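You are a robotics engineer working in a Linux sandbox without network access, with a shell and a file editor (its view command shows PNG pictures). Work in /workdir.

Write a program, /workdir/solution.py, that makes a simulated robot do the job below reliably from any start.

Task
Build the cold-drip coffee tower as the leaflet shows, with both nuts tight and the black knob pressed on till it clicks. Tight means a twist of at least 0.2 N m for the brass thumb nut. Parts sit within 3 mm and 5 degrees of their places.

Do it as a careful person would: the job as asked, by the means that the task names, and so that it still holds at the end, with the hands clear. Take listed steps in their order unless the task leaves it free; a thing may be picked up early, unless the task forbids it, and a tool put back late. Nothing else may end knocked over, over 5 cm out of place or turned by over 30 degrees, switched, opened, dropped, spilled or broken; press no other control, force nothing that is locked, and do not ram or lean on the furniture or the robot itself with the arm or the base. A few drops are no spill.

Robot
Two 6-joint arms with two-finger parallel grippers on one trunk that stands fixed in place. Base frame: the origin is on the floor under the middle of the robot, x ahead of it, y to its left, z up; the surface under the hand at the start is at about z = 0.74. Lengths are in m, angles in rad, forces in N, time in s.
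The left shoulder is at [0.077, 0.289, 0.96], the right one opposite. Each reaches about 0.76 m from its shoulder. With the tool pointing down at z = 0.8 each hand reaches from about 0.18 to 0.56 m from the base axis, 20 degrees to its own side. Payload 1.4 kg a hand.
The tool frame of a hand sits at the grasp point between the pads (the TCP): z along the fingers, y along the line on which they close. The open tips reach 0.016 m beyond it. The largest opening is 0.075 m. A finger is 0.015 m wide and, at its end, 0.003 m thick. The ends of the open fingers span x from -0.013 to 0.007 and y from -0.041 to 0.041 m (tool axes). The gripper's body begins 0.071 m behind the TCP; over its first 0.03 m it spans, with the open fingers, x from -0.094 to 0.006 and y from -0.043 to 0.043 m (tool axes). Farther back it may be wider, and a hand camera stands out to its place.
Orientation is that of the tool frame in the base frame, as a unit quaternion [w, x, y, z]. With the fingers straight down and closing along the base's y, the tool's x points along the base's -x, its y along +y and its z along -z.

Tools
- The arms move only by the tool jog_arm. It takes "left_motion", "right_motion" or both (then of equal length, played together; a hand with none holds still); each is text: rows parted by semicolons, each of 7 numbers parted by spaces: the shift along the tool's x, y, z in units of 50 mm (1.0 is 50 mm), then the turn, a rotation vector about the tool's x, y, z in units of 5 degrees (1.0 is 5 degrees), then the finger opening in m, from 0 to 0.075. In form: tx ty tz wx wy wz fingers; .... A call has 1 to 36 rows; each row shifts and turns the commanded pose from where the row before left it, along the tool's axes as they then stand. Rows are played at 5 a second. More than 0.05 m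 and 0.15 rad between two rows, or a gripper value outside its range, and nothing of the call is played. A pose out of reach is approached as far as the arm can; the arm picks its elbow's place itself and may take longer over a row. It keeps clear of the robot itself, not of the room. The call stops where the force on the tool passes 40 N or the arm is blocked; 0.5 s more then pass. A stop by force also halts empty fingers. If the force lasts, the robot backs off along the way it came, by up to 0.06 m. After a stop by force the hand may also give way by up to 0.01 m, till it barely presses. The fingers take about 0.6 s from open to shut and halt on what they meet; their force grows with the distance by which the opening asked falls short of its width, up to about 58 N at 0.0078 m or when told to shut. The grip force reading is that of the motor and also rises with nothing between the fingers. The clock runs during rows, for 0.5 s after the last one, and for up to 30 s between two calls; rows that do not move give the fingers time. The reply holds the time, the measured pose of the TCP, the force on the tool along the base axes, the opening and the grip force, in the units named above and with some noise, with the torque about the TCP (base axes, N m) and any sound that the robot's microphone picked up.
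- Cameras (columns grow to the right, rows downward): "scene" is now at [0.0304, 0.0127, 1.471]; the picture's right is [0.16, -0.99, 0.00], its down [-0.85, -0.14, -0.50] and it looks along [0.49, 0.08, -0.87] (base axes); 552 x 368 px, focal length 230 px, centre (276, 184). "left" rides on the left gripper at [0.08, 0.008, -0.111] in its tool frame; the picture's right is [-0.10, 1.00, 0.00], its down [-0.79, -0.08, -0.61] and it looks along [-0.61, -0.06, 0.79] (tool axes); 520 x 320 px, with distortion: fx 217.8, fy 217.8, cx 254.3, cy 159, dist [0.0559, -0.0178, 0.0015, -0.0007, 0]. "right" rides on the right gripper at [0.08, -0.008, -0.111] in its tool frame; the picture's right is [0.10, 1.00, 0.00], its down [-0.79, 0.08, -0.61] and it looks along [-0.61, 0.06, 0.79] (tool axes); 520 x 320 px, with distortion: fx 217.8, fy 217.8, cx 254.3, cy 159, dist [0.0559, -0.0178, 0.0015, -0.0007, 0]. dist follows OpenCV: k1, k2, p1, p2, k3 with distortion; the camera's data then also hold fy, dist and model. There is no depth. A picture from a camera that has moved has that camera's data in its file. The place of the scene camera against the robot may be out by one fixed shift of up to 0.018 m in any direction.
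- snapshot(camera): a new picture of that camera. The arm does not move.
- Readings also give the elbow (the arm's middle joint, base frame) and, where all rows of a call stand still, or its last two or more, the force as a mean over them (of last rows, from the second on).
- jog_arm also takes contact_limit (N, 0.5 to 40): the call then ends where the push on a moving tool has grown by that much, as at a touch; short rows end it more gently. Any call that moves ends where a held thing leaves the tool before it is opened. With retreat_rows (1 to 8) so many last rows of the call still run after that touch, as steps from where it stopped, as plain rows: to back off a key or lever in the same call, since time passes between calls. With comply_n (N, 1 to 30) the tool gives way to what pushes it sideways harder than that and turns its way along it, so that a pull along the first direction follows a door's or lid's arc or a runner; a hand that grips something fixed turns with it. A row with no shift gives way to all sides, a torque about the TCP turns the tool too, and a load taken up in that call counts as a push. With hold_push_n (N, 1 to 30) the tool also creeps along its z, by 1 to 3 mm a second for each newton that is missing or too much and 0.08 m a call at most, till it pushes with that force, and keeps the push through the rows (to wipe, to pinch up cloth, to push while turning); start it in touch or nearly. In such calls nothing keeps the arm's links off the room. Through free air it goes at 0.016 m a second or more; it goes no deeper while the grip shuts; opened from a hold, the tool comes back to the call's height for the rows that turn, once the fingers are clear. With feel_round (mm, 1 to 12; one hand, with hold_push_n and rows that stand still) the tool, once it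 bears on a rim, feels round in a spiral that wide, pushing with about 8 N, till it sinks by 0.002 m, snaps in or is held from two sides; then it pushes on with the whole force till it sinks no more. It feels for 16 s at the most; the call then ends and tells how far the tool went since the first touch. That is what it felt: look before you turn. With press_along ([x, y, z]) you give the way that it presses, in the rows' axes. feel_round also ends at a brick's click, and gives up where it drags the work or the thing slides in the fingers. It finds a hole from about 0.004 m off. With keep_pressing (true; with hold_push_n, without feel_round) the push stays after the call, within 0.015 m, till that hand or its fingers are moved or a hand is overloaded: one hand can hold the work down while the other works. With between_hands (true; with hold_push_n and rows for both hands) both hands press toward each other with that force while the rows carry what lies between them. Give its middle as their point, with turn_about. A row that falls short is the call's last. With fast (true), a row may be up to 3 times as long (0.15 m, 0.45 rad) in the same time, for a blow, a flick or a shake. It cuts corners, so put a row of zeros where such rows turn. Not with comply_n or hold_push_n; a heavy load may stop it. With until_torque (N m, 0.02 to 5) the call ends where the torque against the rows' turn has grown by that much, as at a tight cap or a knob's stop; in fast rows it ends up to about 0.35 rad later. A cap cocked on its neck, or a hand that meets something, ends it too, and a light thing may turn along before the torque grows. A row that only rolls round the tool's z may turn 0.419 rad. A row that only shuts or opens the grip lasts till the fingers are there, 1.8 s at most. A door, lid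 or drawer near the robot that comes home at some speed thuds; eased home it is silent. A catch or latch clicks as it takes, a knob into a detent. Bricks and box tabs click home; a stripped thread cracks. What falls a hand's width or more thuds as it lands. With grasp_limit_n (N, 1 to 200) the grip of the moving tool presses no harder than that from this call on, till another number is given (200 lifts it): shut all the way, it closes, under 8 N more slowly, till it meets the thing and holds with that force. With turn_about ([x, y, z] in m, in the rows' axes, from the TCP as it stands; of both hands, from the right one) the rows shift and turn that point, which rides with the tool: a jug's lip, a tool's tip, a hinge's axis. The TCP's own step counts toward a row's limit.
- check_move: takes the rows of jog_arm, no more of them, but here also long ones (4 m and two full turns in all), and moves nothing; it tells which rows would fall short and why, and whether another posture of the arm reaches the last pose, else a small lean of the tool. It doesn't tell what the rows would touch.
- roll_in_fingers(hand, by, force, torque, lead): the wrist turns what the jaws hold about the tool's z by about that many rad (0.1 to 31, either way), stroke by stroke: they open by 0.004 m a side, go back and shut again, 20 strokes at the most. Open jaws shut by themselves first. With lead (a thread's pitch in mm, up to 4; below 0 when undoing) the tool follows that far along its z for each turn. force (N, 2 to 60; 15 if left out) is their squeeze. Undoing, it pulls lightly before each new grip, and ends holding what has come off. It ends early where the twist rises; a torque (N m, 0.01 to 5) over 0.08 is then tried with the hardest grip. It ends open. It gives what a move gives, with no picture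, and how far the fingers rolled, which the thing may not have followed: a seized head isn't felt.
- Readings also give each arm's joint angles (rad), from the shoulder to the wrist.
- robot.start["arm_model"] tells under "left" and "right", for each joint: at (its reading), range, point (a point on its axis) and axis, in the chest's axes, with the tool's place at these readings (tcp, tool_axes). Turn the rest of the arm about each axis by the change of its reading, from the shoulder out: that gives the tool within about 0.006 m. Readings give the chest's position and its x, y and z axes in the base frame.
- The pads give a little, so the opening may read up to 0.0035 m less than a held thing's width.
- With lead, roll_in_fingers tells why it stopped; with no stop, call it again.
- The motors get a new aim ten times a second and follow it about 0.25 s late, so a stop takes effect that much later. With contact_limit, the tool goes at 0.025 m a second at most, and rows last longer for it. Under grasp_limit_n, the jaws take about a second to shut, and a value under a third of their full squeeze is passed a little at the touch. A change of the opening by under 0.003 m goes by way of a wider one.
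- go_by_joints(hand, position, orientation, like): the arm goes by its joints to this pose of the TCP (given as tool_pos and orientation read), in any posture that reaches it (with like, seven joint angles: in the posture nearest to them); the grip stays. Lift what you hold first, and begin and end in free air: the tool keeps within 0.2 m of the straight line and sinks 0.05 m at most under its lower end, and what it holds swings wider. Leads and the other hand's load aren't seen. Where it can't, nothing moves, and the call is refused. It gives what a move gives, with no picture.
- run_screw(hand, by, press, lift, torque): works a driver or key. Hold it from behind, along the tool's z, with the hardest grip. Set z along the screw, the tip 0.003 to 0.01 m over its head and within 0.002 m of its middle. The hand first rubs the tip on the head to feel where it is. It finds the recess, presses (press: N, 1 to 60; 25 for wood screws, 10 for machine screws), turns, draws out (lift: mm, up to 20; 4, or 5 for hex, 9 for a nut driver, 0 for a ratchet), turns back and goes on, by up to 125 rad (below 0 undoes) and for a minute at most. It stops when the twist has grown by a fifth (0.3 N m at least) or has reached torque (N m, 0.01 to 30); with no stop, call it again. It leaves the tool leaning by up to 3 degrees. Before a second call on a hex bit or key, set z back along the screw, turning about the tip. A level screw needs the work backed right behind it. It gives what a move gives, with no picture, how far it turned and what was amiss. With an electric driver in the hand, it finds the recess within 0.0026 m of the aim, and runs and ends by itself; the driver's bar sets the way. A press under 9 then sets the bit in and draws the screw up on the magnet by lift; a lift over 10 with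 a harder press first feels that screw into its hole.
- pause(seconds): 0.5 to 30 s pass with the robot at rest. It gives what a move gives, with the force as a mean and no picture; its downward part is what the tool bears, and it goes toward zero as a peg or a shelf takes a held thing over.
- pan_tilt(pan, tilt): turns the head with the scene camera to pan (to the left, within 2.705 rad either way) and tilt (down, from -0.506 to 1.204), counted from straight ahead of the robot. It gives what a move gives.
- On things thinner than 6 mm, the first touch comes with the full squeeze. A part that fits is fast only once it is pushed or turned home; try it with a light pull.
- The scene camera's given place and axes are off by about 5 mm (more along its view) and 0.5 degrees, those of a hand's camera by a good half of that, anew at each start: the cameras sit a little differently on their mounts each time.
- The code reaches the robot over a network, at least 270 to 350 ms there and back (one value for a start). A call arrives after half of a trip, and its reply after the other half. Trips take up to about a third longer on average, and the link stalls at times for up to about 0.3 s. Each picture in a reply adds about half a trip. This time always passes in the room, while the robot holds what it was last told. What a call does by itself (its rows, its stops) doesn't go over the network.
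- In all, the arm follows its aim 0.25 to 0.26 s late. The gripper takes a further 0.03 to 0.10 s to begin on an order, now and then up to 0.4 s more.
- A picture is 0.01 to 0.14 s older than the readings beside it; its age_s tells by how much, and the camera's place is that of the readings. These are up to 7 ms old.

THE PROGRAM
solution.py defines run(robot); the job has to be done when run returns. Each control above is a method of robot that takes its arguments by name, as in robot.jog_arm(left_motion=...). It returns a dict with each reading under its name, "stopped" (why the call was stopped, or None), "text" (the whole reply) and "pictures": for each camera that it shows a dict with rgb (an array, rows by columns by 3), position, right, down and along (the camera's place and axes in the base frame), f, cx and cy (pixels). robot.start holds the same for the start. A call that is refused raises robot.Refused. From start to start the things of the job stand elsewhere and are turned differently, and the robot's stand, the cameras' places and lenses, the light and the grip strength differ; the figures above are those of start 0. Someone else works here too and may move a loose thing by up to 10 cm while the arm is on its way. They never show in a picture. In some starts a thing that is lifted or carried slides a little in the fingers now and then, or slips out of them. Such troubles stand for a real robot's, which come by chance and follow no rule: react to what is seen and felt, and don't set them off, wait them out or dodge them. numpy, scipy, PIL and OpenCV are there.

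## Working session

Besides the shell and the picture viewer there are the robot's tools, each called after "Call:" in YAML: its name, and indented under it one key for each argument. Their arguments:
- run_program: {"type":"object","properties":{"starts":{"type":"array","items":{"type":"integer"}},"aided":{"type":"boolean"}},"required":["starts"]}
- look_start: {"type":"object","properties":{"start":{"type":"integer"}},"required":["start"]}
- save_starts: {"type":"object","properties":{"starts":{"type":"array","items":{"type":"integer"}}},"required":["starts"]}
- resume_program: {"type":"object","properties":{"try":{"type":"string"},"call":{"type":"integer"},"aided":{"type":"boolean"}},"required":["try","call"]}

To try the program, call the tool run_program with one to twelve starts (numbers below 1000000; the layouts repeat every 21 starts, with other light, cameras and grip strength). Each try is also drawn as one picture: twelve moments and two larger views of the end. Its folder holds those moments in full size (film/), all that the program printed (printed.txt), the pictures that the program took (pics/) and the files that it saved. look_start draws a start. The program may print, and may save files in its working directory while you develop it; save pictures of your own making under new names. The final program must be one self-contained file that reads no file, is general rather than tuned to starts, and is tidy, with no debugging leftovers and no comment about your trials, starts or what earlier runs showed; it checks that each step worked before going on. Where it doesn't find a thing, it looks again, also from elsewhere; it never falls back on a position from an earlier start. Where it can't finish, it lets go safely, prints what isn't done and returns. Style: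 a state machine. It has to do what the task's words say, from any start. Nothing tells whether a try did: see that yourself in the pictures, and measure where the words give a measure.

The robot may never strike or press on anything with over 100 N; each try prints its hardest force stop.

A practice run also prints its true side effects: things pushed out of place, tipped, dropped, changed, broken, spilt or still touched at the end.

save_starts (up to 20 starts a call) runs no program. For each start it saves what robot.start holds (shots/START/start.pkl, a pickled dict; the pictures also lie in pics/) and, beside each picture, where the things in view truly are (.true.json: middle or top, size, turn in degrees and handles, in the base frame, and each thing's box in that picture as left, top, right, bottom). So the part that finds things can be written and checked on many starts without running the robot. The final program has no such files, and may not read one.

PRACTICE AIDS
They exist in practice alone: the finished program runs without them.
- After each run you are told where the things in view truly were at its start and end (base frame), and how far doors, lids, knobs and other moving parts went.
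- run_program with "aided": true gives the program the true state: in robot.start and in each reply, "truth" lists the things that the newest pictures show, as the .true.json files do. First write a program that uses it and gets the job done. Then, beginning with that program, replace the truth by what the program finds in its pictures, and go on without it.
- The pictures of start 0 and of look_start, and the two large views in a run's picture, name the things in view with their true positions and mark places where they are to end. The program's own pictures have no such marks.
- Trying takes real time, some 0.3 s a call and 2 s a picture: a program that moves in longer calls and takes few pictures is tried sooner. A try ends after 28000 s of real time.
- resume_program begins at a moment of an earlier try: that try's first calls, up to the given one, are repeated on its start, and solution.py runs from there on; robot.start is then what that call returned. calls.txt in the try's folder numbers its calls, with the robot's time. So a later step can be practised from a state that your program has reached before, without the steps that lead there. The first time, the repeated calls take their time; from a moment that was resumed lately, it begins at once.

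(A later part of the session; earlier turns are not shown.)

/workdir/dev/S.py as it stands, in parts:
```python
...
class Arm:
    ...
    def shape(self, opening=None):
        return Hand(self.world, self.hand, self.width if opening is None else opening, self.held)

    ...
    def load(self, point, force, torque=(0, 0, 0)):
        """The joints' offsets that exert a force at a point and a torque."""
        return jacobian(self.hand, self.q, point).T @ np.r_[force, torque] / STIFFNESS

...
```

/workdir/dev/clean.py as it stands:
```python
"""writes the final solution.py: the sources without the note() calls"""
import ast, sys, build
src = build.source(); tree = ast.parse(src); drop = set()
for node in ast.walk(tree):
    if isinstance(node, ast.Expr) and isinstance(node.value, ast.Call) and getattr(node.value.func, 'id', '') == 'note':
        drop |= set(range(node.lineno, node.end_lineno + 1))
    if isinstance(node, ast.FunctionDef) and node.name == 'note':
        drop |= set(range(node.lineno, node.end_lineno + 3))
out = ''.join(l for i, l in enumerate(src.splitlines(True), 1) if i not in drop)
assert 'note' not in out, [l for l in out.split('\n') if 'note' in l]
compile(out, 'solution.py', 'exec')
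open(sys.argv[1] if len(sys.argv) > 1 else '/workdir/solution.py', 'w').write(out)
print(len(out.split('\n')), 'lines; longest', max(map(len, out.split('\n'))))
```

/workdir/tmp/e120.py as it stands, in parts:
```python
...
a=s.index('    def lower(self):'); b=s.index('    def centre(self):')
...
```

```bash
cd /workdir; python3 - <<'E'
import cv2,numpy as np
ims=[cv2.imread(f'runs/044_start{s}/film.png') for s in (59,61,64,65)]
print(ims[0].shape)
h=ims[0].shape[0]
out=[im[int(h*0.58):] for im in ims]
o=np.vstack([np.hstack(out[:2]),np.hstack(out[2:])]);k=2000/o.shape[1]
cv2.imwrite('tmp/a.png',cv2.resize(o,None,fx=k,fy=k,interpolation=cv2.INTER_AREA))
E
grep -v " find " runs/044_start65/log.txt | sed -n '1,75p' | cut -c1-130; grep -B8 -A3 SETBACK runs/044_start61/log.txt | cut -c1-130;  grep -B3 -A8 SETBACK runs/044_start59/log.txt | cut -c1-130
```

```text
(1000, 1280, 3)
11 20 DISTRUST 0.53 0.68
15 28 PLAN cork mat left 15 0.20 2.87 -66 -6 0
23 48 approach 0.71
24 51 grasp miss [-1.   0.  -1.1]
25 53 grasp miss [-0.1 -0.3  0.1]
26 55 width 57.80 19.2
27 57 suit 6.65 0 -6.52
31 69 carry 0.62 [  1.9   1.8 163.7] [ 1.6 -0.1 21.5] 3.36
31 69 suit 10.53 0.50 -6.52
35 80 align 0.67 [-0.8  1.7 11.5] 0.79 [  0.   18.5   0.  -19.5  -5.3   0. ]
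36 83 align 0.67 [ 3.1 -1.3 12. ] 0.32 [ 0.  18.8  0.  -1.1 -3.6  0. ]
37 84 align 0.67 [ 2.5 -2.  12. ] 0.30 [ 0.  18.5  0.  -1.2  1.3  0. ]
38 86 enter [-1.3  0.7 -2.4] [-0.8  1.7  1.9]
39 88 press [-1.1  0.9 -4.6] [-1.3  0.9  4.3]
42 94 release 57.70 58.50
43 95 SETBACK release the left hand has lost its hold 
49 101 revisit 0.82 [ 0.2 -0.2  0. ] 1.07
51 101 CHECK cork mat 0.83 [-0.1 -0.2  0. ] 1.10 0.67
51 101 PLAN carafe left 15 0.19 1.81 -24 -6 0
60 129 approach 0.73
61 133 grasp miss [-0.6 -2.3  0.7]
62 135 grasp miss [-2.3 -0.7  0.2]
63 136 grasp miss [-0.1 -0.6  0.6]
64 138 width 57.60 17.5
65 141 suit 5.29 0.50 -6.19
69 154 amiss flask 0.37
69 154 carry 0.64 [ -3.7   2.9 127.8] [10.   0.3 48.5] 0.81
69 154 suit 5.63 0.50 -6.18
73 163 amiss flask 0.36
73 163 align 0.63 [-0.7 -0.3  5.1] 0.38 [  0.   13.7   0.  -10.2   2.9   0. ]
74 167 align 0.63 [ 1.  -0.1  4.8] 0.49 [ 0.  13.1  0.  -5.5 -2.   0. ]
75 168 align 0.63 [ 1.5 -0.4  5.1] 0.49 [ 0.  13.9  0.  -4.  -2.2  0. ]
76 170 align 0.63 [ 1.9 -0.8  5.3] 0.51 [ 0.  14.2  0.  -1.9 -1.6  0. ]
77 172 enter [-0.3  1.  -0.2] [-1.1  1.2  1.9]
78 174 press [-0.3  0.6  0.3] [ 2.3 -1.1 -0.5]
80 174 amiss flask 0.33
80 174 centre [-0.1  0.6  0.3]
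83 181 release 59.00 57.90
84 185 STUCK 59.00 58.10 [-5.2  3.4 -6.4]
90 192 amiss flask 0.32
90 192 CHECK carafe 0.77 [-0.3 -2.9  0.4] 0.87 0.69
90 192 SETBACK check the carafe does not sit right 
96 199 amiss flask 0.32
96 199 revisit 0.76 [ 3.  -0.8  0.5] 0.89
99 208 grasp miss [ 0.  -0.9 -1.3]
100 209 grasp miss [-1.1  0.4 -1.6]
101 211 grasp miss [-0.6 -0.1 -0.3]
102 212 width 57.70 19.3
104 212 amiss flask 0.33
104 212 centre [ 2.9 -0.2  0. ]
105 215 centre [ 2.4 -0.8 -0.1]
106 217 centre [0.5 0.2 0.3]
109 222 release 56.60 57.40
114 230 SETBACK release the carafe has come up with the fingers 
117 238 suit 0.14 1 -18.00
122 258 carry 0.79 [-2.4 -0.1 16. ] [12.8 -0.1 48.2] 1.85
122 258 suit 0.13 1 -18.00
125 261 align 0.78 [-0.6  0.1  5.1] 0.25 [  0.   14.6   0.  -12.9  -0.    0. ]
126 264 align 0.78 [ 3.9 -1.3  5.1] 1.12 [ 0.  14.3  0.   3.5  2.2  0. ]
127 266 align 0.78 [ 1.5 -1.1  5. ] 0.65 [ 0.  14.2  0.  -4.7  3.8  0. ]
128 267 align 0.78 [ 2.6 -0.8  5.1] 0.81 [ 0.  14.4  0.  -1.4  1.2  0. ]
129 269 enter [-0.3 -0.4  0.3] [-2.6  0.5  3.7]
130 271 press [0.2 0.2 0.6] [-1.  -1.4  0.7]
131 272 release 74.00 74.60
134 276 PLAN carafe left 60 1.25 2.48 -54 -7 0
142 297 approach 0.64
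143 301 grasp miss [ 0.1  0.2 -1.2]
144 303 grasp miss [0.6 1.  0.1]
145 305 width 56.70 20.1
146 307 suit 1.74 0 -6.51
151 323 amiss flask 0.36
151 323 carry 0.60 [-14.3   9.9  56.2] [36.6 -0.3 27.2] 1.31
151 323 suit 1.40 0.50 -6.54
155 330 amiss amber 0.36
155 330 align 0.58 [-1.3  0.2  3.4] 0.60 [  0.   19.2   0.  -23.3   4.3   0. ]
234 520 grasp miss [-4.5  0.2 -3.5]
235 522 grasp miss [0.1 0.2 1.4]
236 524 grasp miss [-3.  -0.2 -5.6]
237 525 grasp miss [-1.  -0.7 -1.7]
238 527 grasp miss [-1.9 -1.  -3.4]
239 529 grasp miss [-2.7  0.2 -1.7]
240 530 grasp miss [-1.8 -0.4 -1.5]
242 534 width 50.20 0.1
242 534 SETBACK grasp the fingers did not close on the shelf 
244 536 PLAN lower shelf left 45 7.75 8.24 0 -2 0
252 552 amiss filter 0.34
252 552 find filter None None
335 768 grasp miss [ 0.1 -0.7 -0.5]
336 770 width 50.30 19.3
337 772 suit 0.35 1 -3.90
338 776 SETBACK carry the left hand has lost its hold 
358 810 find dish 0.45 0.18 0.17 [306.1 415.8 740. ] 0.00
358 810 PLAN drip dish left 50 0.82 1.27 66 -4 0
366 831 DISTRUST 0.38 0.38
366 831 amiss collar 0.21
366 831 find collar 0.17 0.11 0.10 [292.2 366.2 740. ] 0.00
366 831 approach 0.38
367 835 grasp miss [ 0.  -0.7 -2.6]
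368 836 grasp miss [-1.2 -0.7 -0.7]
```

View /workdir/tmp/a.png

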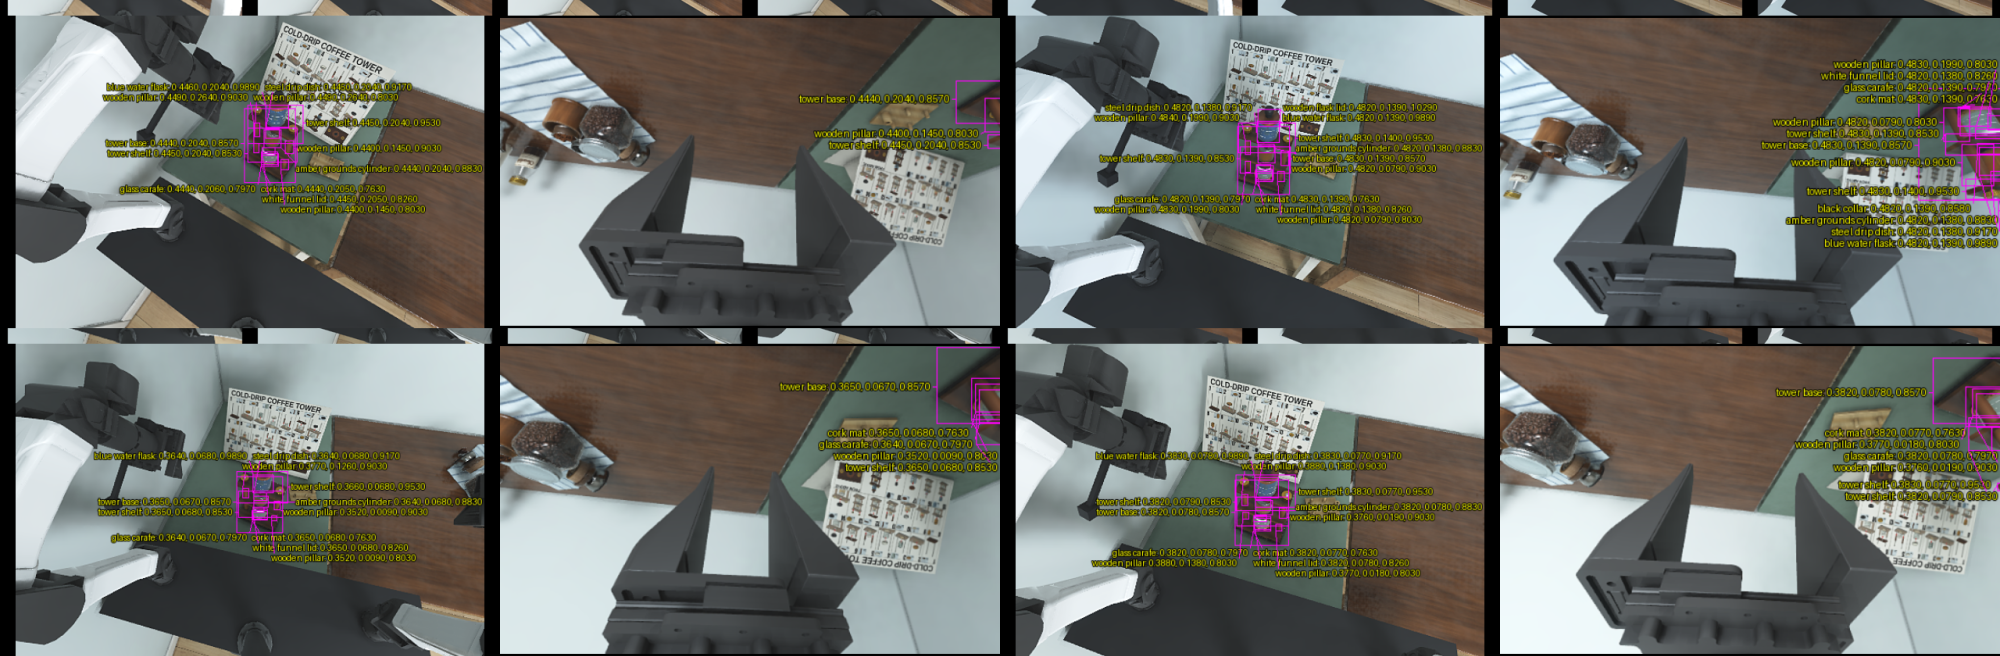

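```bash
cd /workdir; python3 - <<'E'
import cv2,numpy as np,glob,pickle
rows=[]
for s in (59,61,64,65):
    fs=sorted(glob.glob(f'runs/044_start{s}/see/*.pkl'))[-5:-2];col=[]
    for f in fs[:2]:
        cam,png,dots=pickle.load(open(f,'rb'));im=cv2.imdecode(png,1)[:,:,::-1]
        im=im[::-1,::-1] if cam!='scene' else im
        col.append(cv2.resize(im,(520,320)))
    rows.append(np.vstack(col))
cv2.imwrite('tmp/a.png',np.hstack(rows))
E
for d in runs/03[148]_start* runs/04[14]_start*; do echo "$d $(awk '/PLAN carafe/{f=1} /PLAN funnel/{exit} f&&/PLAN|release|STUCK|CHECK|SETBACK/' $d/log.txt | cut -d' ' -f3-10 | sed 's/SETBACK.*/SETB/; s/\(PLAN carafe [a-z]* [0-9]* [0-9.]* [0-9.]*\).*/\1/; s/STUCK.*/STUCK/' | tr '\n' '|' | cut -c1-230)"; done
```

```text
runs/031_start46 PLAN carafe left 60 0.55 1.79|release 62.00 62.20|CHECK carafe 0.64 [-0.3  1.3 -9.7] 0.58|
runs/031_start47 PLAN carafe left 60 0.56 1.93|PLAN carafe left 60 0.55 1.92|SETB|release 59.00 58.00|CHECK carafe 0.54 [-1.1 -0.7  0.3] 0.26|
runs/031_start60 PLAN carafe right 60 0.55 1.95|release 59.00 58.50|CHECK carafe 0.67 [ 2.2 -1.8  0.6]|SETB|release 74.00 73.70|CHECK carafe 0.69 [1.  1.8 0.4] 0.31|SETB|release 62.00 62.20|CHECK carafe 0.66 [0.6 0.1 0.5] 0.40 0.68|
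runs/031_start63 PLAN carafe left 60 0.56 1.83|release 62.00 61.50|CHECK carafe 0.61 [ 0.1 -0.6  0.1]|
runs/034_start48 PLAN carafe left 60 0.59 1.83|release 74.00 73.80|CHECK carafe 0.58 [0.  0.9 0.3] 0.20|
runs/034_start49 PLAN carafe left 60 0.55 1.81|release 60.00 59.70|STUCK|CHECK carafe 0.57 [-1.2  0.6 -0.4] 0.60|
runs/034_start50 PLAN carafe left 60 0.57 1.84|release 74.00 73.50|CHECK carafe 0.56 [1.1 0.8 0. ] 0.12|
runs/034_start51 PLAN carafe left 60 0.55 1.80|release 66.00 65.60|CHECK carafe 0.55 [0.3 0.5 0.3] 0.67 0.61|
runs/038_start52 PLAN carafe right 60 0.58 1.88|release 59.00 59.30|CHECK carafe 0.55 [ 1.1 -1.1 -0.3] 1.34|
runs/038_start53 PLAN carafe left 60 0.55 1.86|release 66.00 65.30|CHECK carafe 0.59 [0.7 0.3 0. ] 0.09|
runs/038_start54 PLAN carafe left 60 0.55 1.79|release 62.00 62.00|CHECK carafe 0.52 [-0.  -0.3 -0.3] 0.69|
runs/038_start55 PLAN carafe right 60 0.53 1.79|release 60.00 60.00|CHECK carafe 0.46 [ 0.9  1.7 -1.|release 74.00 74.10|CHECK carafe 0.43 [ 0.2  0.6 -0.8]|
runs/041_start56 PLAN carafe left 60 0.54 1.91|release 60.00 60.40|STUCK|CHECK carafe 0.59 [-0.1  2.9  0.4]|SETB|release 74.00 74.50|CHECK carafe 0.55 [-0.5  0.3  0.2]|
runs/041_start57 PLAN carafe left 60 0.55 1.79|release 66.00 66.10|CHECK carafe 0.54 [-1.3  1.2 -0.2] 0.29|
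runs/041_start58 PLAN carafe left 60 0.81 2.05|PLAN carafe left 60 0.56 1.79|PLAN carafe left 60 0.56 1.79|PLAN carafe left 60 0.56 1.79|SETB|PLAN carafe right 60 0.62 1.86|PLAN carafe right 60 0.62 1.86|PLAN carafe right 60 0.61 1.85|SETB|PLAN ca
runs/041_start62 PLAN carafe left 60 0.55 1.82|release 74.00 74.50|CHECK carafe 0.59 [0.  0.1 0.1] 0.42|
runs/044_start59 PLAN carafe left 15 0.11 1.73|release 59.00 58.40|CHECK carafe 0.64 [-0.5 -0.5 -0.2] 0.51 0.65|
runs/044_start61 PLAN carafe left 60 0.55 1.81|release 74.00 73.40|CHECK carafe 0.56 [-2.2  0.  |release 74.00 73.70|CHECK carafe 0.62 [-0.6  0.6  0.1]|
runs/044_start64 PLAN carafe right 60 0.63 2.03|release 62.00 61.80|CHECK carafe 0.56 [ 0.6  0.1 -0.|
runs/044_start65 PLAN carafe left 15 0.19 1.81|release 59.00 57.90|STUCK|CHECK carafe 0.77 [-0.3 -2.9  0.4] 0.87|SETB|release 56.60 57.40|SETB|release 74.00 74.60|PLAN carafe left 60 1.25 2.48|release 74.00 73.60|CHECK carafe 0.55 [-0.7  0.1  0.1]
```

View /workdir/tmp/a.png

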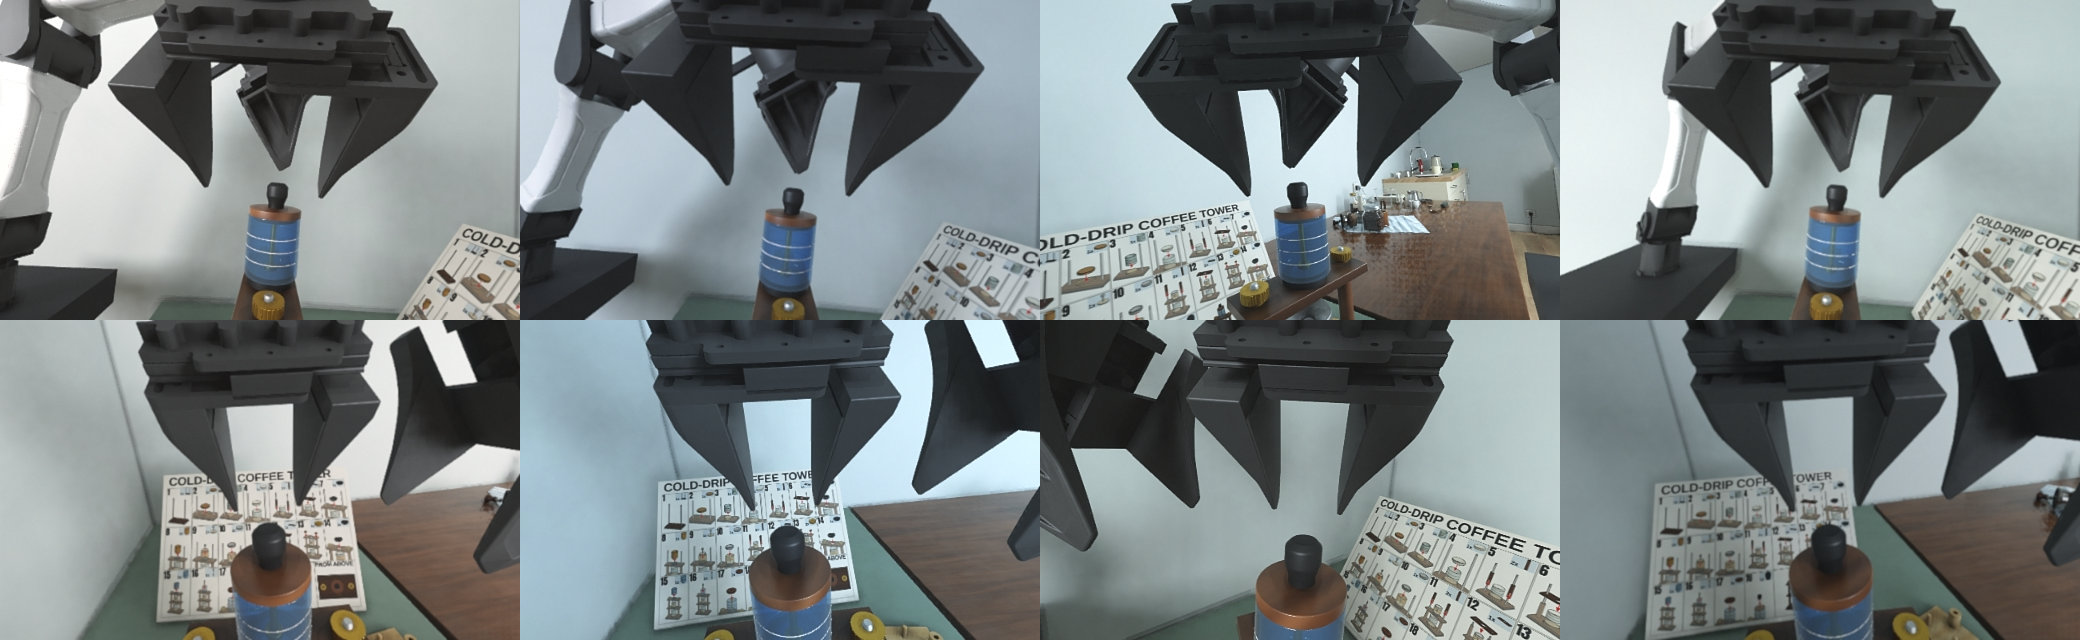

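```bash
cd /workdir/dev; python3 clean.py; grep -n "note\|pickle\|open(" ../solution.py; tail -6 ../solution.py; cp ../solution.py ../tmp/final_045.py
```

```text
2948 lines; longest 122

def run(robot):
    builder = Builder(robot)
    state = builder.survey
    while state:
        state = builder.step(state)
```

Call:
run_program:
  starts: [66,67,68,69]

```text
start 66: the program ran to its end; ended at 2218 s after 900 calls; force stops 0; side effects: none; picture: runs/045_start66/film.png
truly, at the start (base frame, m): tower base middle [0.439, 0.087, 0.857], turned -88.0 degrees; cork mat middle [0.323, 0.045, 0.745], turned -76.0 degrees; glass carafe middle [0.394, -0.055, 0.769], turned -83.0 degrees; white funnel lid middle [0.287, -0.057, 0.747], turned -86.0 degrees; wooden pillar middle [0.495, -0.066, 0.793], turned -101.0 degrees; wooden pillar middle [0.486, -0.113, 0.793], turned -101.0 degrees; wooden pillar middle [0.542, -0.075, 0.793], turned -101.0 degrees; wooden pillar middle [0.533, -0.122, 0.793], turned -101.0 degrees; tower shelf middle [0.591, 0.052, 0.745], turned -83.0 degrees; black collar middle [0.312, 0.141, 0.748], turned -36.0 degrees; tower shelf middle [0.588, 0.28, 0.745], turned 76.0 degrees; black collar middle [0.284, 0.28, 0.748], turned -178.0 degrees; amber grounds cylinder middle [0.448, 0.419, 0.773], turned -38.0 degrees; ceramic filter disc middle [0.492, 0.234, 0.761], turned 171.0 degrees; steel drip dish middle [0.347, 0.364, 0.747], turned 8.0 degrees; blue water flask middle [0.379, 0.245, 0.779], turned -170.0 degrees
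truly, at the end (base frame, m): tower base middle [0.435, 0.088, 0.857], turned -89.0 degrees; cork mat middle [0.436, 0.087, 0.763], turned -31.0 degrees; glass carafe middle [0.435, 0.088, 0.797], turned -30.0 degrees; white funnel lid middle [0.435, 0.088, 0.826], turned -27.0 degrees; wooden pillar middle [0.437, 0.028, 0.803], turned -78.0 degrees; wooden pillar middle [0.434, 0.148, 0.803], turned -66.0 degrees; wooden pillar middle [0.437, 0.028, 0.903], turned -87.0 degrees; wooden pillar middle [0.434, 0.148, 0.903], turned -22.0 degrees; tower shelf middle [0.436, 0.088, 0.953], turned -89.0 degrees; black collar middle [0.435, 0.088, 0.858], turned 40.0 degrees; tower shelf middle [0.435, 0.088, 0.853], turned 91.0 degrees; black collar middle [0.436, 0.088, 0.958], turned 178.0 degrees; amber grounds cylinder middle [0.435, 0.087, 0.883], turned -127.0 degrees; ceramic filter disc middle [0.437, 0.087, 0.891], turned 177.0 degrees; steel drip dish middle [0.435, 0.086, 0.917], turned -45.0 degrees; blue water flask middle [0.435, 0.088, 0.989], turned 150.0 degrees
cork mat: seated at 110 s, 4.0 mm and 4.0 degrees from its place
carafe: seated at 188 s, 1.6 mm and 0.9 degrees from its place
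funnel lid: seated at 266 s, 1.7 mm and 0.8 degrees from its place
lower pillar 1: seated at 359 s, 1.0 mm and 1.7 degrees from its place
lower pillar 2: seated at 445 s, 0.6 mm and 0.3 degrees from its place
lower shelf: seated at 557 s, 1.0 mm and 0.2 degrees from its place
lower collar: seated at 630 s, 0.7 mm and 0.9 degrees from its place
amber cylinder: seated at 705 s, 1.7 mm and 0.6 degrees from its place
filter disc: seated at 782 s, 1.5 mm and 1.0 degrees from its place
drip dish: seated at 850 s, 1.2 mm and 0.3 degrees from its place
upper pillar 1: seated at 925 s, 1.3 mm and 1.0 degrees from its place
upper pillar 2: seated at 999 s, 0.4 mm and 0.1 degrees from its place
upper shelf: seated at 1079 s, 0.4 mm and 0.3 degrees from its place
nut 1: tightened with 0.34 N m
nut 1: seated at 1468 s, 1.4 mm and 0.3 degrees from its place
nut 2: tightened with 0.34 N m
nut 2: seated at 1854 s, 1.6 mm and 0.2 degrees from its place
upper collar: seated at 1934 s, 0.6 mm and 0.6 degrees from its place
water flask: seated at 1998 s, 1.1 mm and 0.2 degrees from its place
needle: seated at 2066 s, 2.8 mm and 0.4 degrees from its place
wooden lid: seated at 2141 s, 2.4 mm and 0.6 degrees from its place
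knob: clicked
knob: seated at 2206 s, 1.0 mm and 0.2 degrees from its place
The tower is built, both nuts are tight and the knob is pressed home.

start 67: the program ran to its end; ended at 2309 s after 944 calls; force stops 0; side effects: none; picture: runs/045_start67/film.png
truly, at the start (base frame, m): tower base middle [0.446, 0.099, 0.857], turned -86.0 degrees; cork mat middle [0.293, 0.05, 0.745], turned -128.0 degrees; glass carafe middle [0.386, -0.054, 0.769], turned 7.0 degrees; white funnel lid middle [0.287, -0.05, 0.747], turned -92.0 degrees; wooden pillar middle [0.527, -0.093, 0.793], turned -90.0 degrees; wooden pillar middle [0.527, -0.141, 0.793], turned -90.0 degrees; wooden pillar middle [0.575, -0.093, 0.793], turned -90.0 degrees; wooden pillar middle [0.575, -0.141, 0.793], turned -90.0 degrees; tower shelf middle [0.552, 0.034, 0.745], turned -92.0 degrees; black collar middle [0.3, 0.161, 0.748], turned -44.0 degrees; tower shelf middle [0.576, 0.209, 0.745], turned -83.0 degrees; black collar middle [0.282, 0.359, 0.748], turned 138.0 degrees; amber grounds cylinder middle [0.414, 0.355, 0.773], turned -14.0 degrees; ceramic filter disc middle [0.453, 0.245, 0.761], turned 2.0 degrees; steel drip dish middle [0.539, 0.345, 0.747], turned 56.0 degrees; blue water flask middle [0.348, 0.261, 0.779], turned -108.0 degrees
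truly, at the end (base frame, m): tower base middle [0.442, 0.097, 0.857], turned -88.0 degrees; cork mat middle [0.442, 0.097, 0.763], turned -72.0 degrees; glass carafe middle [0.441, 0.097, 0.797], turned 57.0 degrees; white funnel lid middle [0.442, 0.097, 0.826], turned -24.0 degrees; wooden pillar middle [0.443, 0.037, 0.803], turned -69.0 degrees; wooden pillar middle [0.44, 0.157, 0.803], turned -65.0 degrees; wooden pillar middle [0.444, 0.037, 0.903], turned -90.0 degrees; wooden pillar middle [0.44, 0.157, 0.903], turned -44.0 degrees; tower shelf middle [0.442, 0.096, 0.953], turned -88.0 degrees; black collar middle [0.442, 0.097, 0.858], turned 24.0 degrees; tower shelf middle [0.442, 0.097, 0.853], turned -88.0 degrees; black collar middle [0.442, 0.097, 0.958], turned 16.0 degrees; amber grounds cylinder middle [0.442, 0.097, 0.883], turned -101.0 degrees; ceramic filter disc middle [0.443, 0.097, 0.891], turned 11.0 degrees; steel drip dish middle [0.443, 0.096, 0.917], turned -14.0 degrees; blue water flask middle [0.442, 0.097, 0.989], turned -100.0 degrees
cork mat: seated at 104 s, 0.8 mm and 1.0 degrees from its place
carafe: seated at 204 s, 0.8 mm and 0.8 degrees from its place
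funnel lid: seated at 290 s, 0.6 mm and 1.3 degrees from its place
lower pillar 1: seated at 380 s, 1.4 mm and 0.9 degrees from its place
lower pillar 2: seated at 462 s, 0.7 mm and 0.7 degrees from its place
lower shelf: seated at 557 s, 0.9 mm and 1.2 degrees from its place
lower collar: seated at 631 s, 1.6 mm and 3.3 degrees from its place
amber cylinder: seated at 698 s, 0.6 mm and 1.0 degrees from its place
filter disc: seated at 765 s, 0.8 mm and 2.6 degrees from its place
drip dish: seated at 828 s, 0.9 mm and 0.6 degrees from its place
upper pillar 1: seated at 905 s, 0.8 mm and 0.3 degrees from its place
upper pillar 2: seated at 990 s, 0.3 mm and 0.2 degrees from its place
upper shelf: seated at 1078 s, 0.6 mm and 0.5 degrees from its place
nut 1: tightened with 0.33 N m
nut 1: seated at 1466 s, 0.8 mm and 0.3 degrees from its place
nut 2: tightened with 0.35 N m
nut 2: seated at 1954 s, 1.1 mm and 0.2 degrees from its place
upper collar: seated at 2014 s, 0.7 mm and 0.2 degrees from its place
water flask: seated at 2087 s, 1.0 mm and 0.3 degrees from its place
needle: seated at 2166 s, 1.0 mm and 1.1 degrees from its place
wooden lid: seated at 2232 s, 2.1 mm and 1.0 degrees from its place
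knob: clicked
knob: seated at 2297 s, 0.3 mm and 0.0 degrees from its place
The tower is built, both nuts are tight and the knob is pressed home.

start 68: the program ran to its end; ended at 2439 s after 1003 calls; force stops 0; side effects: none; picture: runs/045_start68/film.png
truly, at the start (base frame, m): tower base middle [0.433, 0.097, 0.857], turned -90.0 degrees; cork mat middle [0.308, 0.09, 0.745], turned 145.0 degrees; glass carafe middle [0.326, -0.039, 0.769], turned -124.0 degrees; white funnel lid middle [0.455, -0.087, 0.747], turned 171.0 degrees; wooden pillar middle [0.523, -0.08, 0.793], turned -84.0 degrees; wooden pillar middle [0.528, -0.128, 0.793], turned -84.0 degrees; wooden pillar middle [0.571, -0.075, 0.793], turned -84.0 degrees; wooden pillar middle [0.576, -0.123, 0.793], turned -84.0 degrees; tower shelf middle [0.55, 0.042, 0.745], turned -83.0 degrees; black collar middle [0.284, 0.285, 0.748], turned -177.0 degrees; tower shelf middle [0.554, 0.289, 0.745], turned 95.0 degrees; black collar middle [0.405, 0.397, 0.748], turned 98.0 degrees; amber grounds cylinder middle [0.386, 0.238, 0.773], turned -9.0 degrees; ceramic filter disc middle [0.473, 0.246, 0.761], turned -97.0 degrees; steel drip dish middle [0.273, 0.369, 0.747], turned -157.0 degrees; blue water flask middle [0.398, 0.314, 0.779], turned -86.0 degrees
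truly, at the end (base frame, m): tower base middle [0.432, 0.097, 0.857], turned -90.0 degrees; cork mat middle [0.433, 0.097, 0.763], turned -170.0 degrees; glass carafe middle [0.431, 0.098, 0.797], turned -77.0 degrees; white funnel lid middle [0.432, 0.098, 0.826], turned 175.0 degrees; wooden pillar middle [0.432, 0.037, 0.803], turned -84.0 degrees; wooden pillar middle [0.433, 0.157, 0.803], turned -59.0 degrees; wooden pillar middle [0.432, 0.037, 0.903], turned -68.0 degrees; wooden pillar middle [0.433, 0.157, 0.903], turned -69.0 degrees; tower shelf middle [0.433, 0.098, 0.953], turned -90.0 degrees; black collar middle [0.432, 0.097, 0.858], turned -125.0 degrees; tower shelf middle [0.433, 0.097, 0.853], turned 90.0 degrees; black collar middle [0.433, 0.097, 0.958], turned 0.0 degrees; amber grounds cylinder middle [0.432, 0.097, 0.883], turned -28.0 degrees; ceramic filter disc middle [0.431, 0.098, 0.891], turned -91.0 degrees; steel drip dish middle [0.432, 0.097, 0.917], turned 134.0 degrees; blue water flask middle [0.432, 0.097, 0.989], turned -129.0 degrees
cork mat: seated at 106 s, 0.9 mm and 0.7 degrees from its place
carafe: seated at 181 s, 1.0 mm and 0.2 degrees from its place
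funnel lid: seated at 257 s, 0.9 mm and 0.8 degrees from its place
lower pillar 1: seated at 345 s, 1.6 mm and 1.8 degrees from its place
lower pillar 2: seated at 440 s, 1.1 mm and 0.4 degrees from its place
lower shelf: seated at 537 s, 0.9 mm and 0.2 degrees from its place
lower collar: seated at 616 s, 0.4 mm and 0.8 degrees from its place
amber cylinder: seated at 704 s, 0.6 mm and 1.0 degrees from its place
filter disc: seated at 779 s, 1.0 mm and 1.4 degrees from its place
drip dish: seated at 843 s, 0.3 mm and 0.4 degrees from its place
upper pillar 1: seated at 923 s, 0.8 mm and 0.3 degrees from its place
upper pillar 2: seated at 1008 s, 0.5 mm and 0.4 degrees from its place
upper shelf: seated at 1092 s, 0.9 mm and 0.2 degrees from its place
Setback in state grasp: the left hand has lost its hold
nut 1: tightened with 0.35 N m
nut 1: seated at 1559 s, 0.3 mm and 0.2 degrees from its place
nut 2: tightened with 0.32 N m
nut 2: seated at 1947 s, 1.2 mm and 0.3 degrees from its place
Setback in state carry: the left hand has lost its hold
upper collar: seated at 2153 s, 0.7 mm and 0.7 degrees from its place
water flask: seated at 2226 s, 0.9 mm and 0.1 degrees from its place
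needle: seated at 2290 s, 1.8 mm and 1.0 degrees from its place
wooden lid: seated at 2349 s, 2.8 mm and 0.5 degrees from its place
knob: clicked
knob: seated at 2427 s, 1.7 mm and 0.4 degrees from its place
The tower is built, both nuts are tight and the knob is pressed home.

start 69: the program ran to its end; ended at 2652 s after 1140 calls; force stops 0; side effects: none; picture: runs/045_start69/film.png
truly, at the start (base frame, m): tower base middle [0.479, 0.146, 0.857], turned -92.0 degrees; cork mat middle [0.305, 0.343, 0.745], turned -44.0 degrees; glass carafe middle [0.412, -0.033, 0.769], turned -167.0 degrees; white funnel lid middle [0.309, 0.062, 0.747], turned -137.0 degrees; wooden pillar middle [0.543, -0.036, 0.793], turned -85.0 degrees; wooden pillar middle [0.547, -0.084, 0.793], turned -85.0 degrees; wooden pillar middle [0.591, -0.032, 0.793], turned -85.0 degrees; wooden pillar middle [0.595, -0.08, 0.793], turned -85.0 degrees; tower shelf middle [0.576, 0.114, 0.745], turned -88.0 degrees; black collar middle [0.317, 0.25, 0.748], turned -130.0 degrees; tower shelf middle [0.619, 0.332, 0.745], turned -103.0 degrees; black collar middle [0.317, 0.451, 0.748], turned -104.0 degrees; amber grounds cylinder middle [0.444, 0.284, 0.773], turned -94.0 degrees; ceramic filter disc middle [0.523, 0.332, 0.761], turned -98.0 degrees; steel drip dish middle [0.421, 0.453, 0.747], turned 70.0 degrees; blue water flask middle [0.441, 0.369, 0.779], turned 99.0 degrees
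truly, at the end (base frame, m): tower base middle [0.478, 0.147, 0.857], turned -91.0 degrees; cork mat middle [0.478, 0.147, 0.763], turned -102.0 degrees; glass carafe middle [0.477, 0.147, 0.797], turned -103.0 degrees; white funnel lid middle [0.478, 0.147, 0.826], turned -91.0 degrees; wooden pillar middle [0.477, 0.087, 0.803], turned -52.0 degrees; wooden pillar middle [0.48, 0.207, 0.803], turned -58.0 degrees; wooden pillar middle [0.477, 0.087, 0.903], turned -68.0 degrees; wooden pillar middle [0.479, 0.207, 0.903], turned -51.0 degrees; tower shelf middle [0.479, 0.147, 0.953], turned -91.0 degrees; black collar middle [0.478, 0.147, 0.858], turned -87.0 degrees; tower shelf middle [0.479, 0.147, 0.853], turned -91.0 degrees; black collar middle [0.478, 0.147, 0.958], turned 176.0 degrees; amber grounds cylinder middle [0.478, 0.147, 0.883], turned -103.0 degrees; steel drip dish middle [0.478, 0.147, 0.917], turned -22.0 degrees; blue water flask middle [0.477, 0.147, 0.989], turned 86.0 degrees; wooden flask lid middle [0.477, 0.146, 1.029], turned -27.0 degrees
cork mat: seated at 106 s, 1.0 mm and 1.1 degrees from its place
carafe: seated at 188 s, 1.4 mm and 2.2 degrees from its place
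carafe: seated at 202 s, 0.9 mm and 0.5 degrees from its place
funnel lid: seated at 281 s, 1.0 mm and 1.6 degrees from its place
lower pillar 1: seated at 384 s, 0.7 mm and 1.0 degrees from its place
lower pillar 2: seated at 474 s, 0.8 mm and 0.6 degrees from its place
lower shelf: seated at 571 s, 0.8 mm and 0.8 degrees from its place
lower collar: seated at 637 s, 1.9 mm and 3.8 degrees from its place
amber cylinder: seated at 716 s, 0.7 mm and 1.0 degrees from its place
filter disc: seated at 800 s, 0.6 mm and 0.8 degrees from its place
drip dish: seated at 938 s, 0.6 mm and 0.3 degrees from its place
upper pillar 1: seated at 1026 s, 0.6 mm and 0.3 degrees from its place
upper pillar 2: seated at 1110 s, 0.5 mm and 0.1 degrees from its place
upper shelf: seated at 1192 s, 0.8 mm and 0.1 degrees from its place
nut 1: tightened with 0.33 N m
nut 1: seated at 1598 s, 1.0 mm and 0.2 degrees from its place
Setback in state peck: the nut 2 does not go in
Setback in state peck: the nut 2 does not go in
nut 2: tightened with 0.34 N m
nut 2: seated at 2314 s, 0.9 mm and 0.3 degrees from its place
upper collar: seated at 2371 s, 0.5 mm and 0.4 degrees from its place
water flask: seated at 2434 s, 0.9 mm and 0.3 degrees from its place
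needle: seated at 2506 s, 1.1 mm and 1.0 degrees from its place
wooden lid: seated at 2568 s, 2.3 mm and 0.9 degrees from its place
knob: clicked
knob: seated at 2640 s, 0.9 mm and 0.4 degrees from its place
The tower is built, both nuts are tight and the knob is pressed home.
```

```bash
cd /workdir; cmp solution.py tmp/final_045.py && echo same; wc -l solution.py
```

```text
same
2947 solution.py
```

Call:
run_program:
  starts: [70,71]

```text
start 70: the program ran to its end; ended at 2285 s after 924 calls; force stops 0; side effects: none; picture: runs/046_start70/film.png
truly, at the start (base frame, m): tower base middle [0.435, 0.132, 0.857], turned -93.0 degrees; cork mat middle [0.298, 0.106, 0.745], turned -116.0 degrees; glass carafe middle [0.401, -0.039, 0.769], turned -102.0 degrees; white funnel lid middle [0.269, 0.007, 0.747], turned 116.0 degrees; wooden pillar middle [0.482, -0.013, 0.793], turned -84.0 degrees; wooden pillar middle [0.487, -0.061, 0.793], turned -84.0 degrees; wooden pillar middle [0.53, -0.008, 0.793], turned -84.0 degrees; wooden pillar middle [0.535, -0.056, 0.793], turned -84.0 degrees; tower shelf middle [0.539, 0.141, 0.745], turned -91.0 degrees; black collar middle [0.272, 0.214, 0.748], turned -91.0 degrees; tower shelf middle [0.557, 0.346, 0.745], turned 85.0 degrees; black collar middle [0.322, 0.28, 0.748], turned -90.0 degrees; amber grounds cylinder middle [0.437, 0.29, 0.773], turned -52.0 degrees; ceramic filter disc middle [0.475, 0.429, 0.761], turned 6.0 degrees; steel drip dish middle [0.3, 0.4, 0.747], turned 152.0 degrees; blue water flask middle [0.386, 0.387, 0.779], turned -82.0 degrees
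truly, at the end (base frame, m): tower base middle [0.434, 0.132, 0.857], turned -92.0 degrees; cork mat middle [0.434, 0.131, 0.763], turned -78.0 degrees; glass carafe middle [0.433, 0.131, 0.797], turned -62.0 degrees; white funnel lid middle [0.434, 0.131, 0.826], turned 168.0 degrees; wooden pillar middle [0.431, 0.072, 0.803], turned -71.0 degrees; wooden pillar middle [0.436, 0.192, 0.803], turned -69.0 degrees; wooden pillar middle [0.431, 0.072, 0.903], turned -71.0 degrees; wooden pillar middle [0.437, 0.192, 0.903], turned -10.0 degrees; tower shelf middle [0.435, 0.132, 0.953], turned -93.0 degrees; black collar middle [0.434, 0.132, 0.958], turned -37.0 degrees; tower shelf middle [0.434, 0.131, 0.853], turned 88.0 degrees; black collar middle [0.434, 0.131, 0.858], turned -66.0 degrees; amber grounds cylinder middle [0.433, 0.131, 0.883], turned -132.0 degrees; ceramic filter disc middle [0.432, 0.132, 0.891], turned -2.0 degrees; steel drip dish middle [0.434, 0.131, 0.917], turned 113.0 degrees; blue water flask middle [0.433, 0.132, 0.989], turned -132.0 degrees
cork mat: seated at 105 s, 0.7 mm and 1.3 degrees from its place
carafe: seated at 192 s, 1.5 mm and 1.6 degrees from its place
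funnel lid: seated at 277 s, 0.5 mm and 0.8 degrees from its place
lower pillar 1: seated at 364 s, 0.3 mm and 1.3 degrees from its place
lower pillar 2: seated at 450 s, 0.4 mm and 1.7 degrees from its place
lower shelf: seated at 553 s, 0.8 mm and 1.8 degrees from its place
lower collar: seated at 626 s, 0.6 mm and 0.3 degrees from its place
amber cylinder: seated at 705 s, 0.2 mm and 1.1 degrees from its place
filter disc: seated at 781 s, 0.4 mm and 1.4 degrees from its place
drip dish: seated at 842 s, 0.8 mm and 0.6 degrees from its place
upper pillar 1: seated at 930 s, 0.6 mm and 0.3 degrees from its place
upper pillar 2: seated at 1005 s, 0.4 mm and 0.1 degrees from its place
upper shelf: seated at 1094 s, 0.7 mm and 0.1 degrees from its place
Setback in state carry: the left hand has lost its hold
nut 1: tightened with 0.34 N m
nut 1: seated at 1562 s, 0.7 mm and 0.1 degrees from its place
nut 2: tightened with 0.33 N m
nut 2: seated at 1920 s, 1.2 mm and 0.4 degrees from its place
upper collar: seated at 1979 s, 1.1 mm and 0.5 degrees from its place
water flask: seated at 2051 s, 1.2 mm and 0.1 degrees from its place
needle: seated at 2128 s, 1.4 mm and 0.7 degrees from its place
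wooden lid: seated at 2194 s, 2.1 mm and 1.0 degrees from its place
knob: clicked
knob: seated at 2273 s, 0.4 mm and 1.0 degrees from its place
The tower is built, both nuts are tight and the knob is pressed home.

start 71: the program ran to its end; ended at 2517 s after 1066 calls; force stops 0; side effects: none; picture: runs/046_start71/film.png
truly, at the start (base frame, m): tower base middle [0.44, 0.178, 0.857], turned -82.0 degrees; cork mat middle [0.307, 0.191, 0.745], turned 131.0 degrees; glass carafe middle [0.361, 0.013, 0.769], turned -68.0 degrees; white funnel lid middle [0.258, 0.048, 0.747], turned 16.0 degrees; wooden pillar middle [0.547, 0.039, 0.793], turned -93.0 degrees; wooden pillar middle [0.545, -0.009, 0.793], turned -93.0 degrees; wooden pillar middle [0.595, 0.037, 0.793], turned -93.0 degrees; wooden pillar middle [0.593, -0.011, 0.793], turned -93.0 degrees; tower shelf middle [0.568, 0.17, 0.745], turned -96.0 degrees; black collar middle [0.452, 0.328, 0.748], turned 8.0 degrees; tower shelf middle [0.55, 0.345, 0.745], turned -90.0 degrees; black collar middle [0.31, 0.28, 0.748], turned 171.0 degrees; amber grounds cylinder middle [0.285, 0.371, 0.773], turned -126.0 degrees; ceramic filter disc middle [0.346, 0.49, 0.761], turned -75.0 degrees; steel drip dish middle [0.369, 0.394, 0.747], turned 81.0 degrees; blue water flask middle [0.554, 0.475, 0.779], turned -86.0 degrees
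truly, at the end (base frame, m): tower base middle [0.438, 0.178, 0.857], turned -83.0 degrees; cork mat middle [0.439, 0.178, 0.763], turned 178.0 degrees; glass carafe middle [0.437, 0.178, 0.797], turned -7.0 degrees; white funnel lid middle [0.438, 0.178, 0.826], turned 76.0 degrees; wooden pillar middle [0.446, 0.118, 0.803], turned -73.0 degrees; wooden pillar middle [0.431, 0.237, 0.803], turned -58.0 degrees; wooden pillar middle [0.446, 0.118, 0.903], turned -31.0 degrees; wooden pillar middle [0.431, 0.237, 0.903], turned -23.0 degrees; tower shelf middle [0.439, 0.178, 0.953], turned -83.0 degrees; black collar middle [0.439, 0.177, 0.858], turned -21.0 degrees; tower shelf middle [0.439, 0.177, 0.853], turned -83.0 degrees; black collar middle [0.44, 0.178, 0.958], turned 167.0 degrees; amber grounds cylinder middle [0.439, 0.178, 0.883], turned 103.0 degrees; ceramic filter disc middle [0.439, 0.177, 0.891], turned -152.0 degrees; steel drip dish middle [0.44, 0.177, 0.917], turned 4.0 degrees; blue water flask middle [0.439, 0.178, 0.989], turned -163.0 degrees
cork mat: seated at 99 s, 0.5 mm and 1.0 degrees from its place
carafe: seated at 202 s, 1.5 mm and 0.3 degrees from its place
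funnel lid: seated at 286 s, 0.7 mm and 2.9 degrees from its place
lower pillar 1: seated at 381 s, 0.4 mm and 1.2 degrees from its place
lower pillar 2: seated at 469 s, 1.0 mm and 0.5 degrees from its place
lower shelf: seated at 557 s, 0.9 mm and 0.2 degrees from its place
lower collar: seated at 631 s, 1.7 mm and 3.9 degrees from its place
amber cylinder: seated at 700 s, 1.8 mm and 0.7 degrees from its place
filter disc: seated at 769 s, 1.1 mm and 1.2 degrees from its place
drip dish: seated at 840 s, 1.9 mm and 0.6 degrees from its place
upper pillar 1: seated at 922 s, 1.2 mm and 0.4 degrees from its place
upper pillar 2: seated at 1003 s, 0.1 mm and 0.0 degrees from its place
upper shelf: seated at 1095 s, 0.9 mm and 0.2 degrees from its place
nut 1: tightened with 0.34 N m
nut 1: seated at 1488 s, 1.3 mm and 0.4 degrees from its place
Setback in state peck: the nut 2 does not go in
Setback in state peck: the nut 2 does not go in
nut 2: tightened with 0.34 N m
nut 2: seated at 2155 s, 1.8 mm and 0.5 degrees from its place
upper collar: seated at 2212 s, 0.9 mm and 1.1 degrees from its place
water flask: seated at 2287 s, 0.6 mm and 0.9 degrees from its place
needle: seated at 2360 s, 1.1 mm and 1.1 degrees from its place
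wooden lid: seated at 2432 s, 1.9 mm and 1.0 degrees from its place
knob: clicked
knob: seated at 2504 s, 1.3 mm and 0.9 degrees from its place
The tower is built, both nuts are tight and the knob is pressed home.
```

```bash
cd /workdir; cmp solution.py tmp/final_045.py && echo same; ls runs/046_start70 runs/046_start70/film; ls runs/046_start70/pics | tail -6
```

```text
same
runs/046_start70:
calls.txt
film
film.png
pics
printed.txt
solution.py

runs/046_start70/film:
00_0s.png
01_77s.png
02_174s.png
03_341s.png
04_573s.png
05_727s.png
06_1025s.png
07_1331s.png
08_1665s.png
09_1938s.png
10_2147s.png
11_2285s.png
978_scene.json
978_scene.png
979_left.json
979_left.png
980_right.json
980_right.png
```

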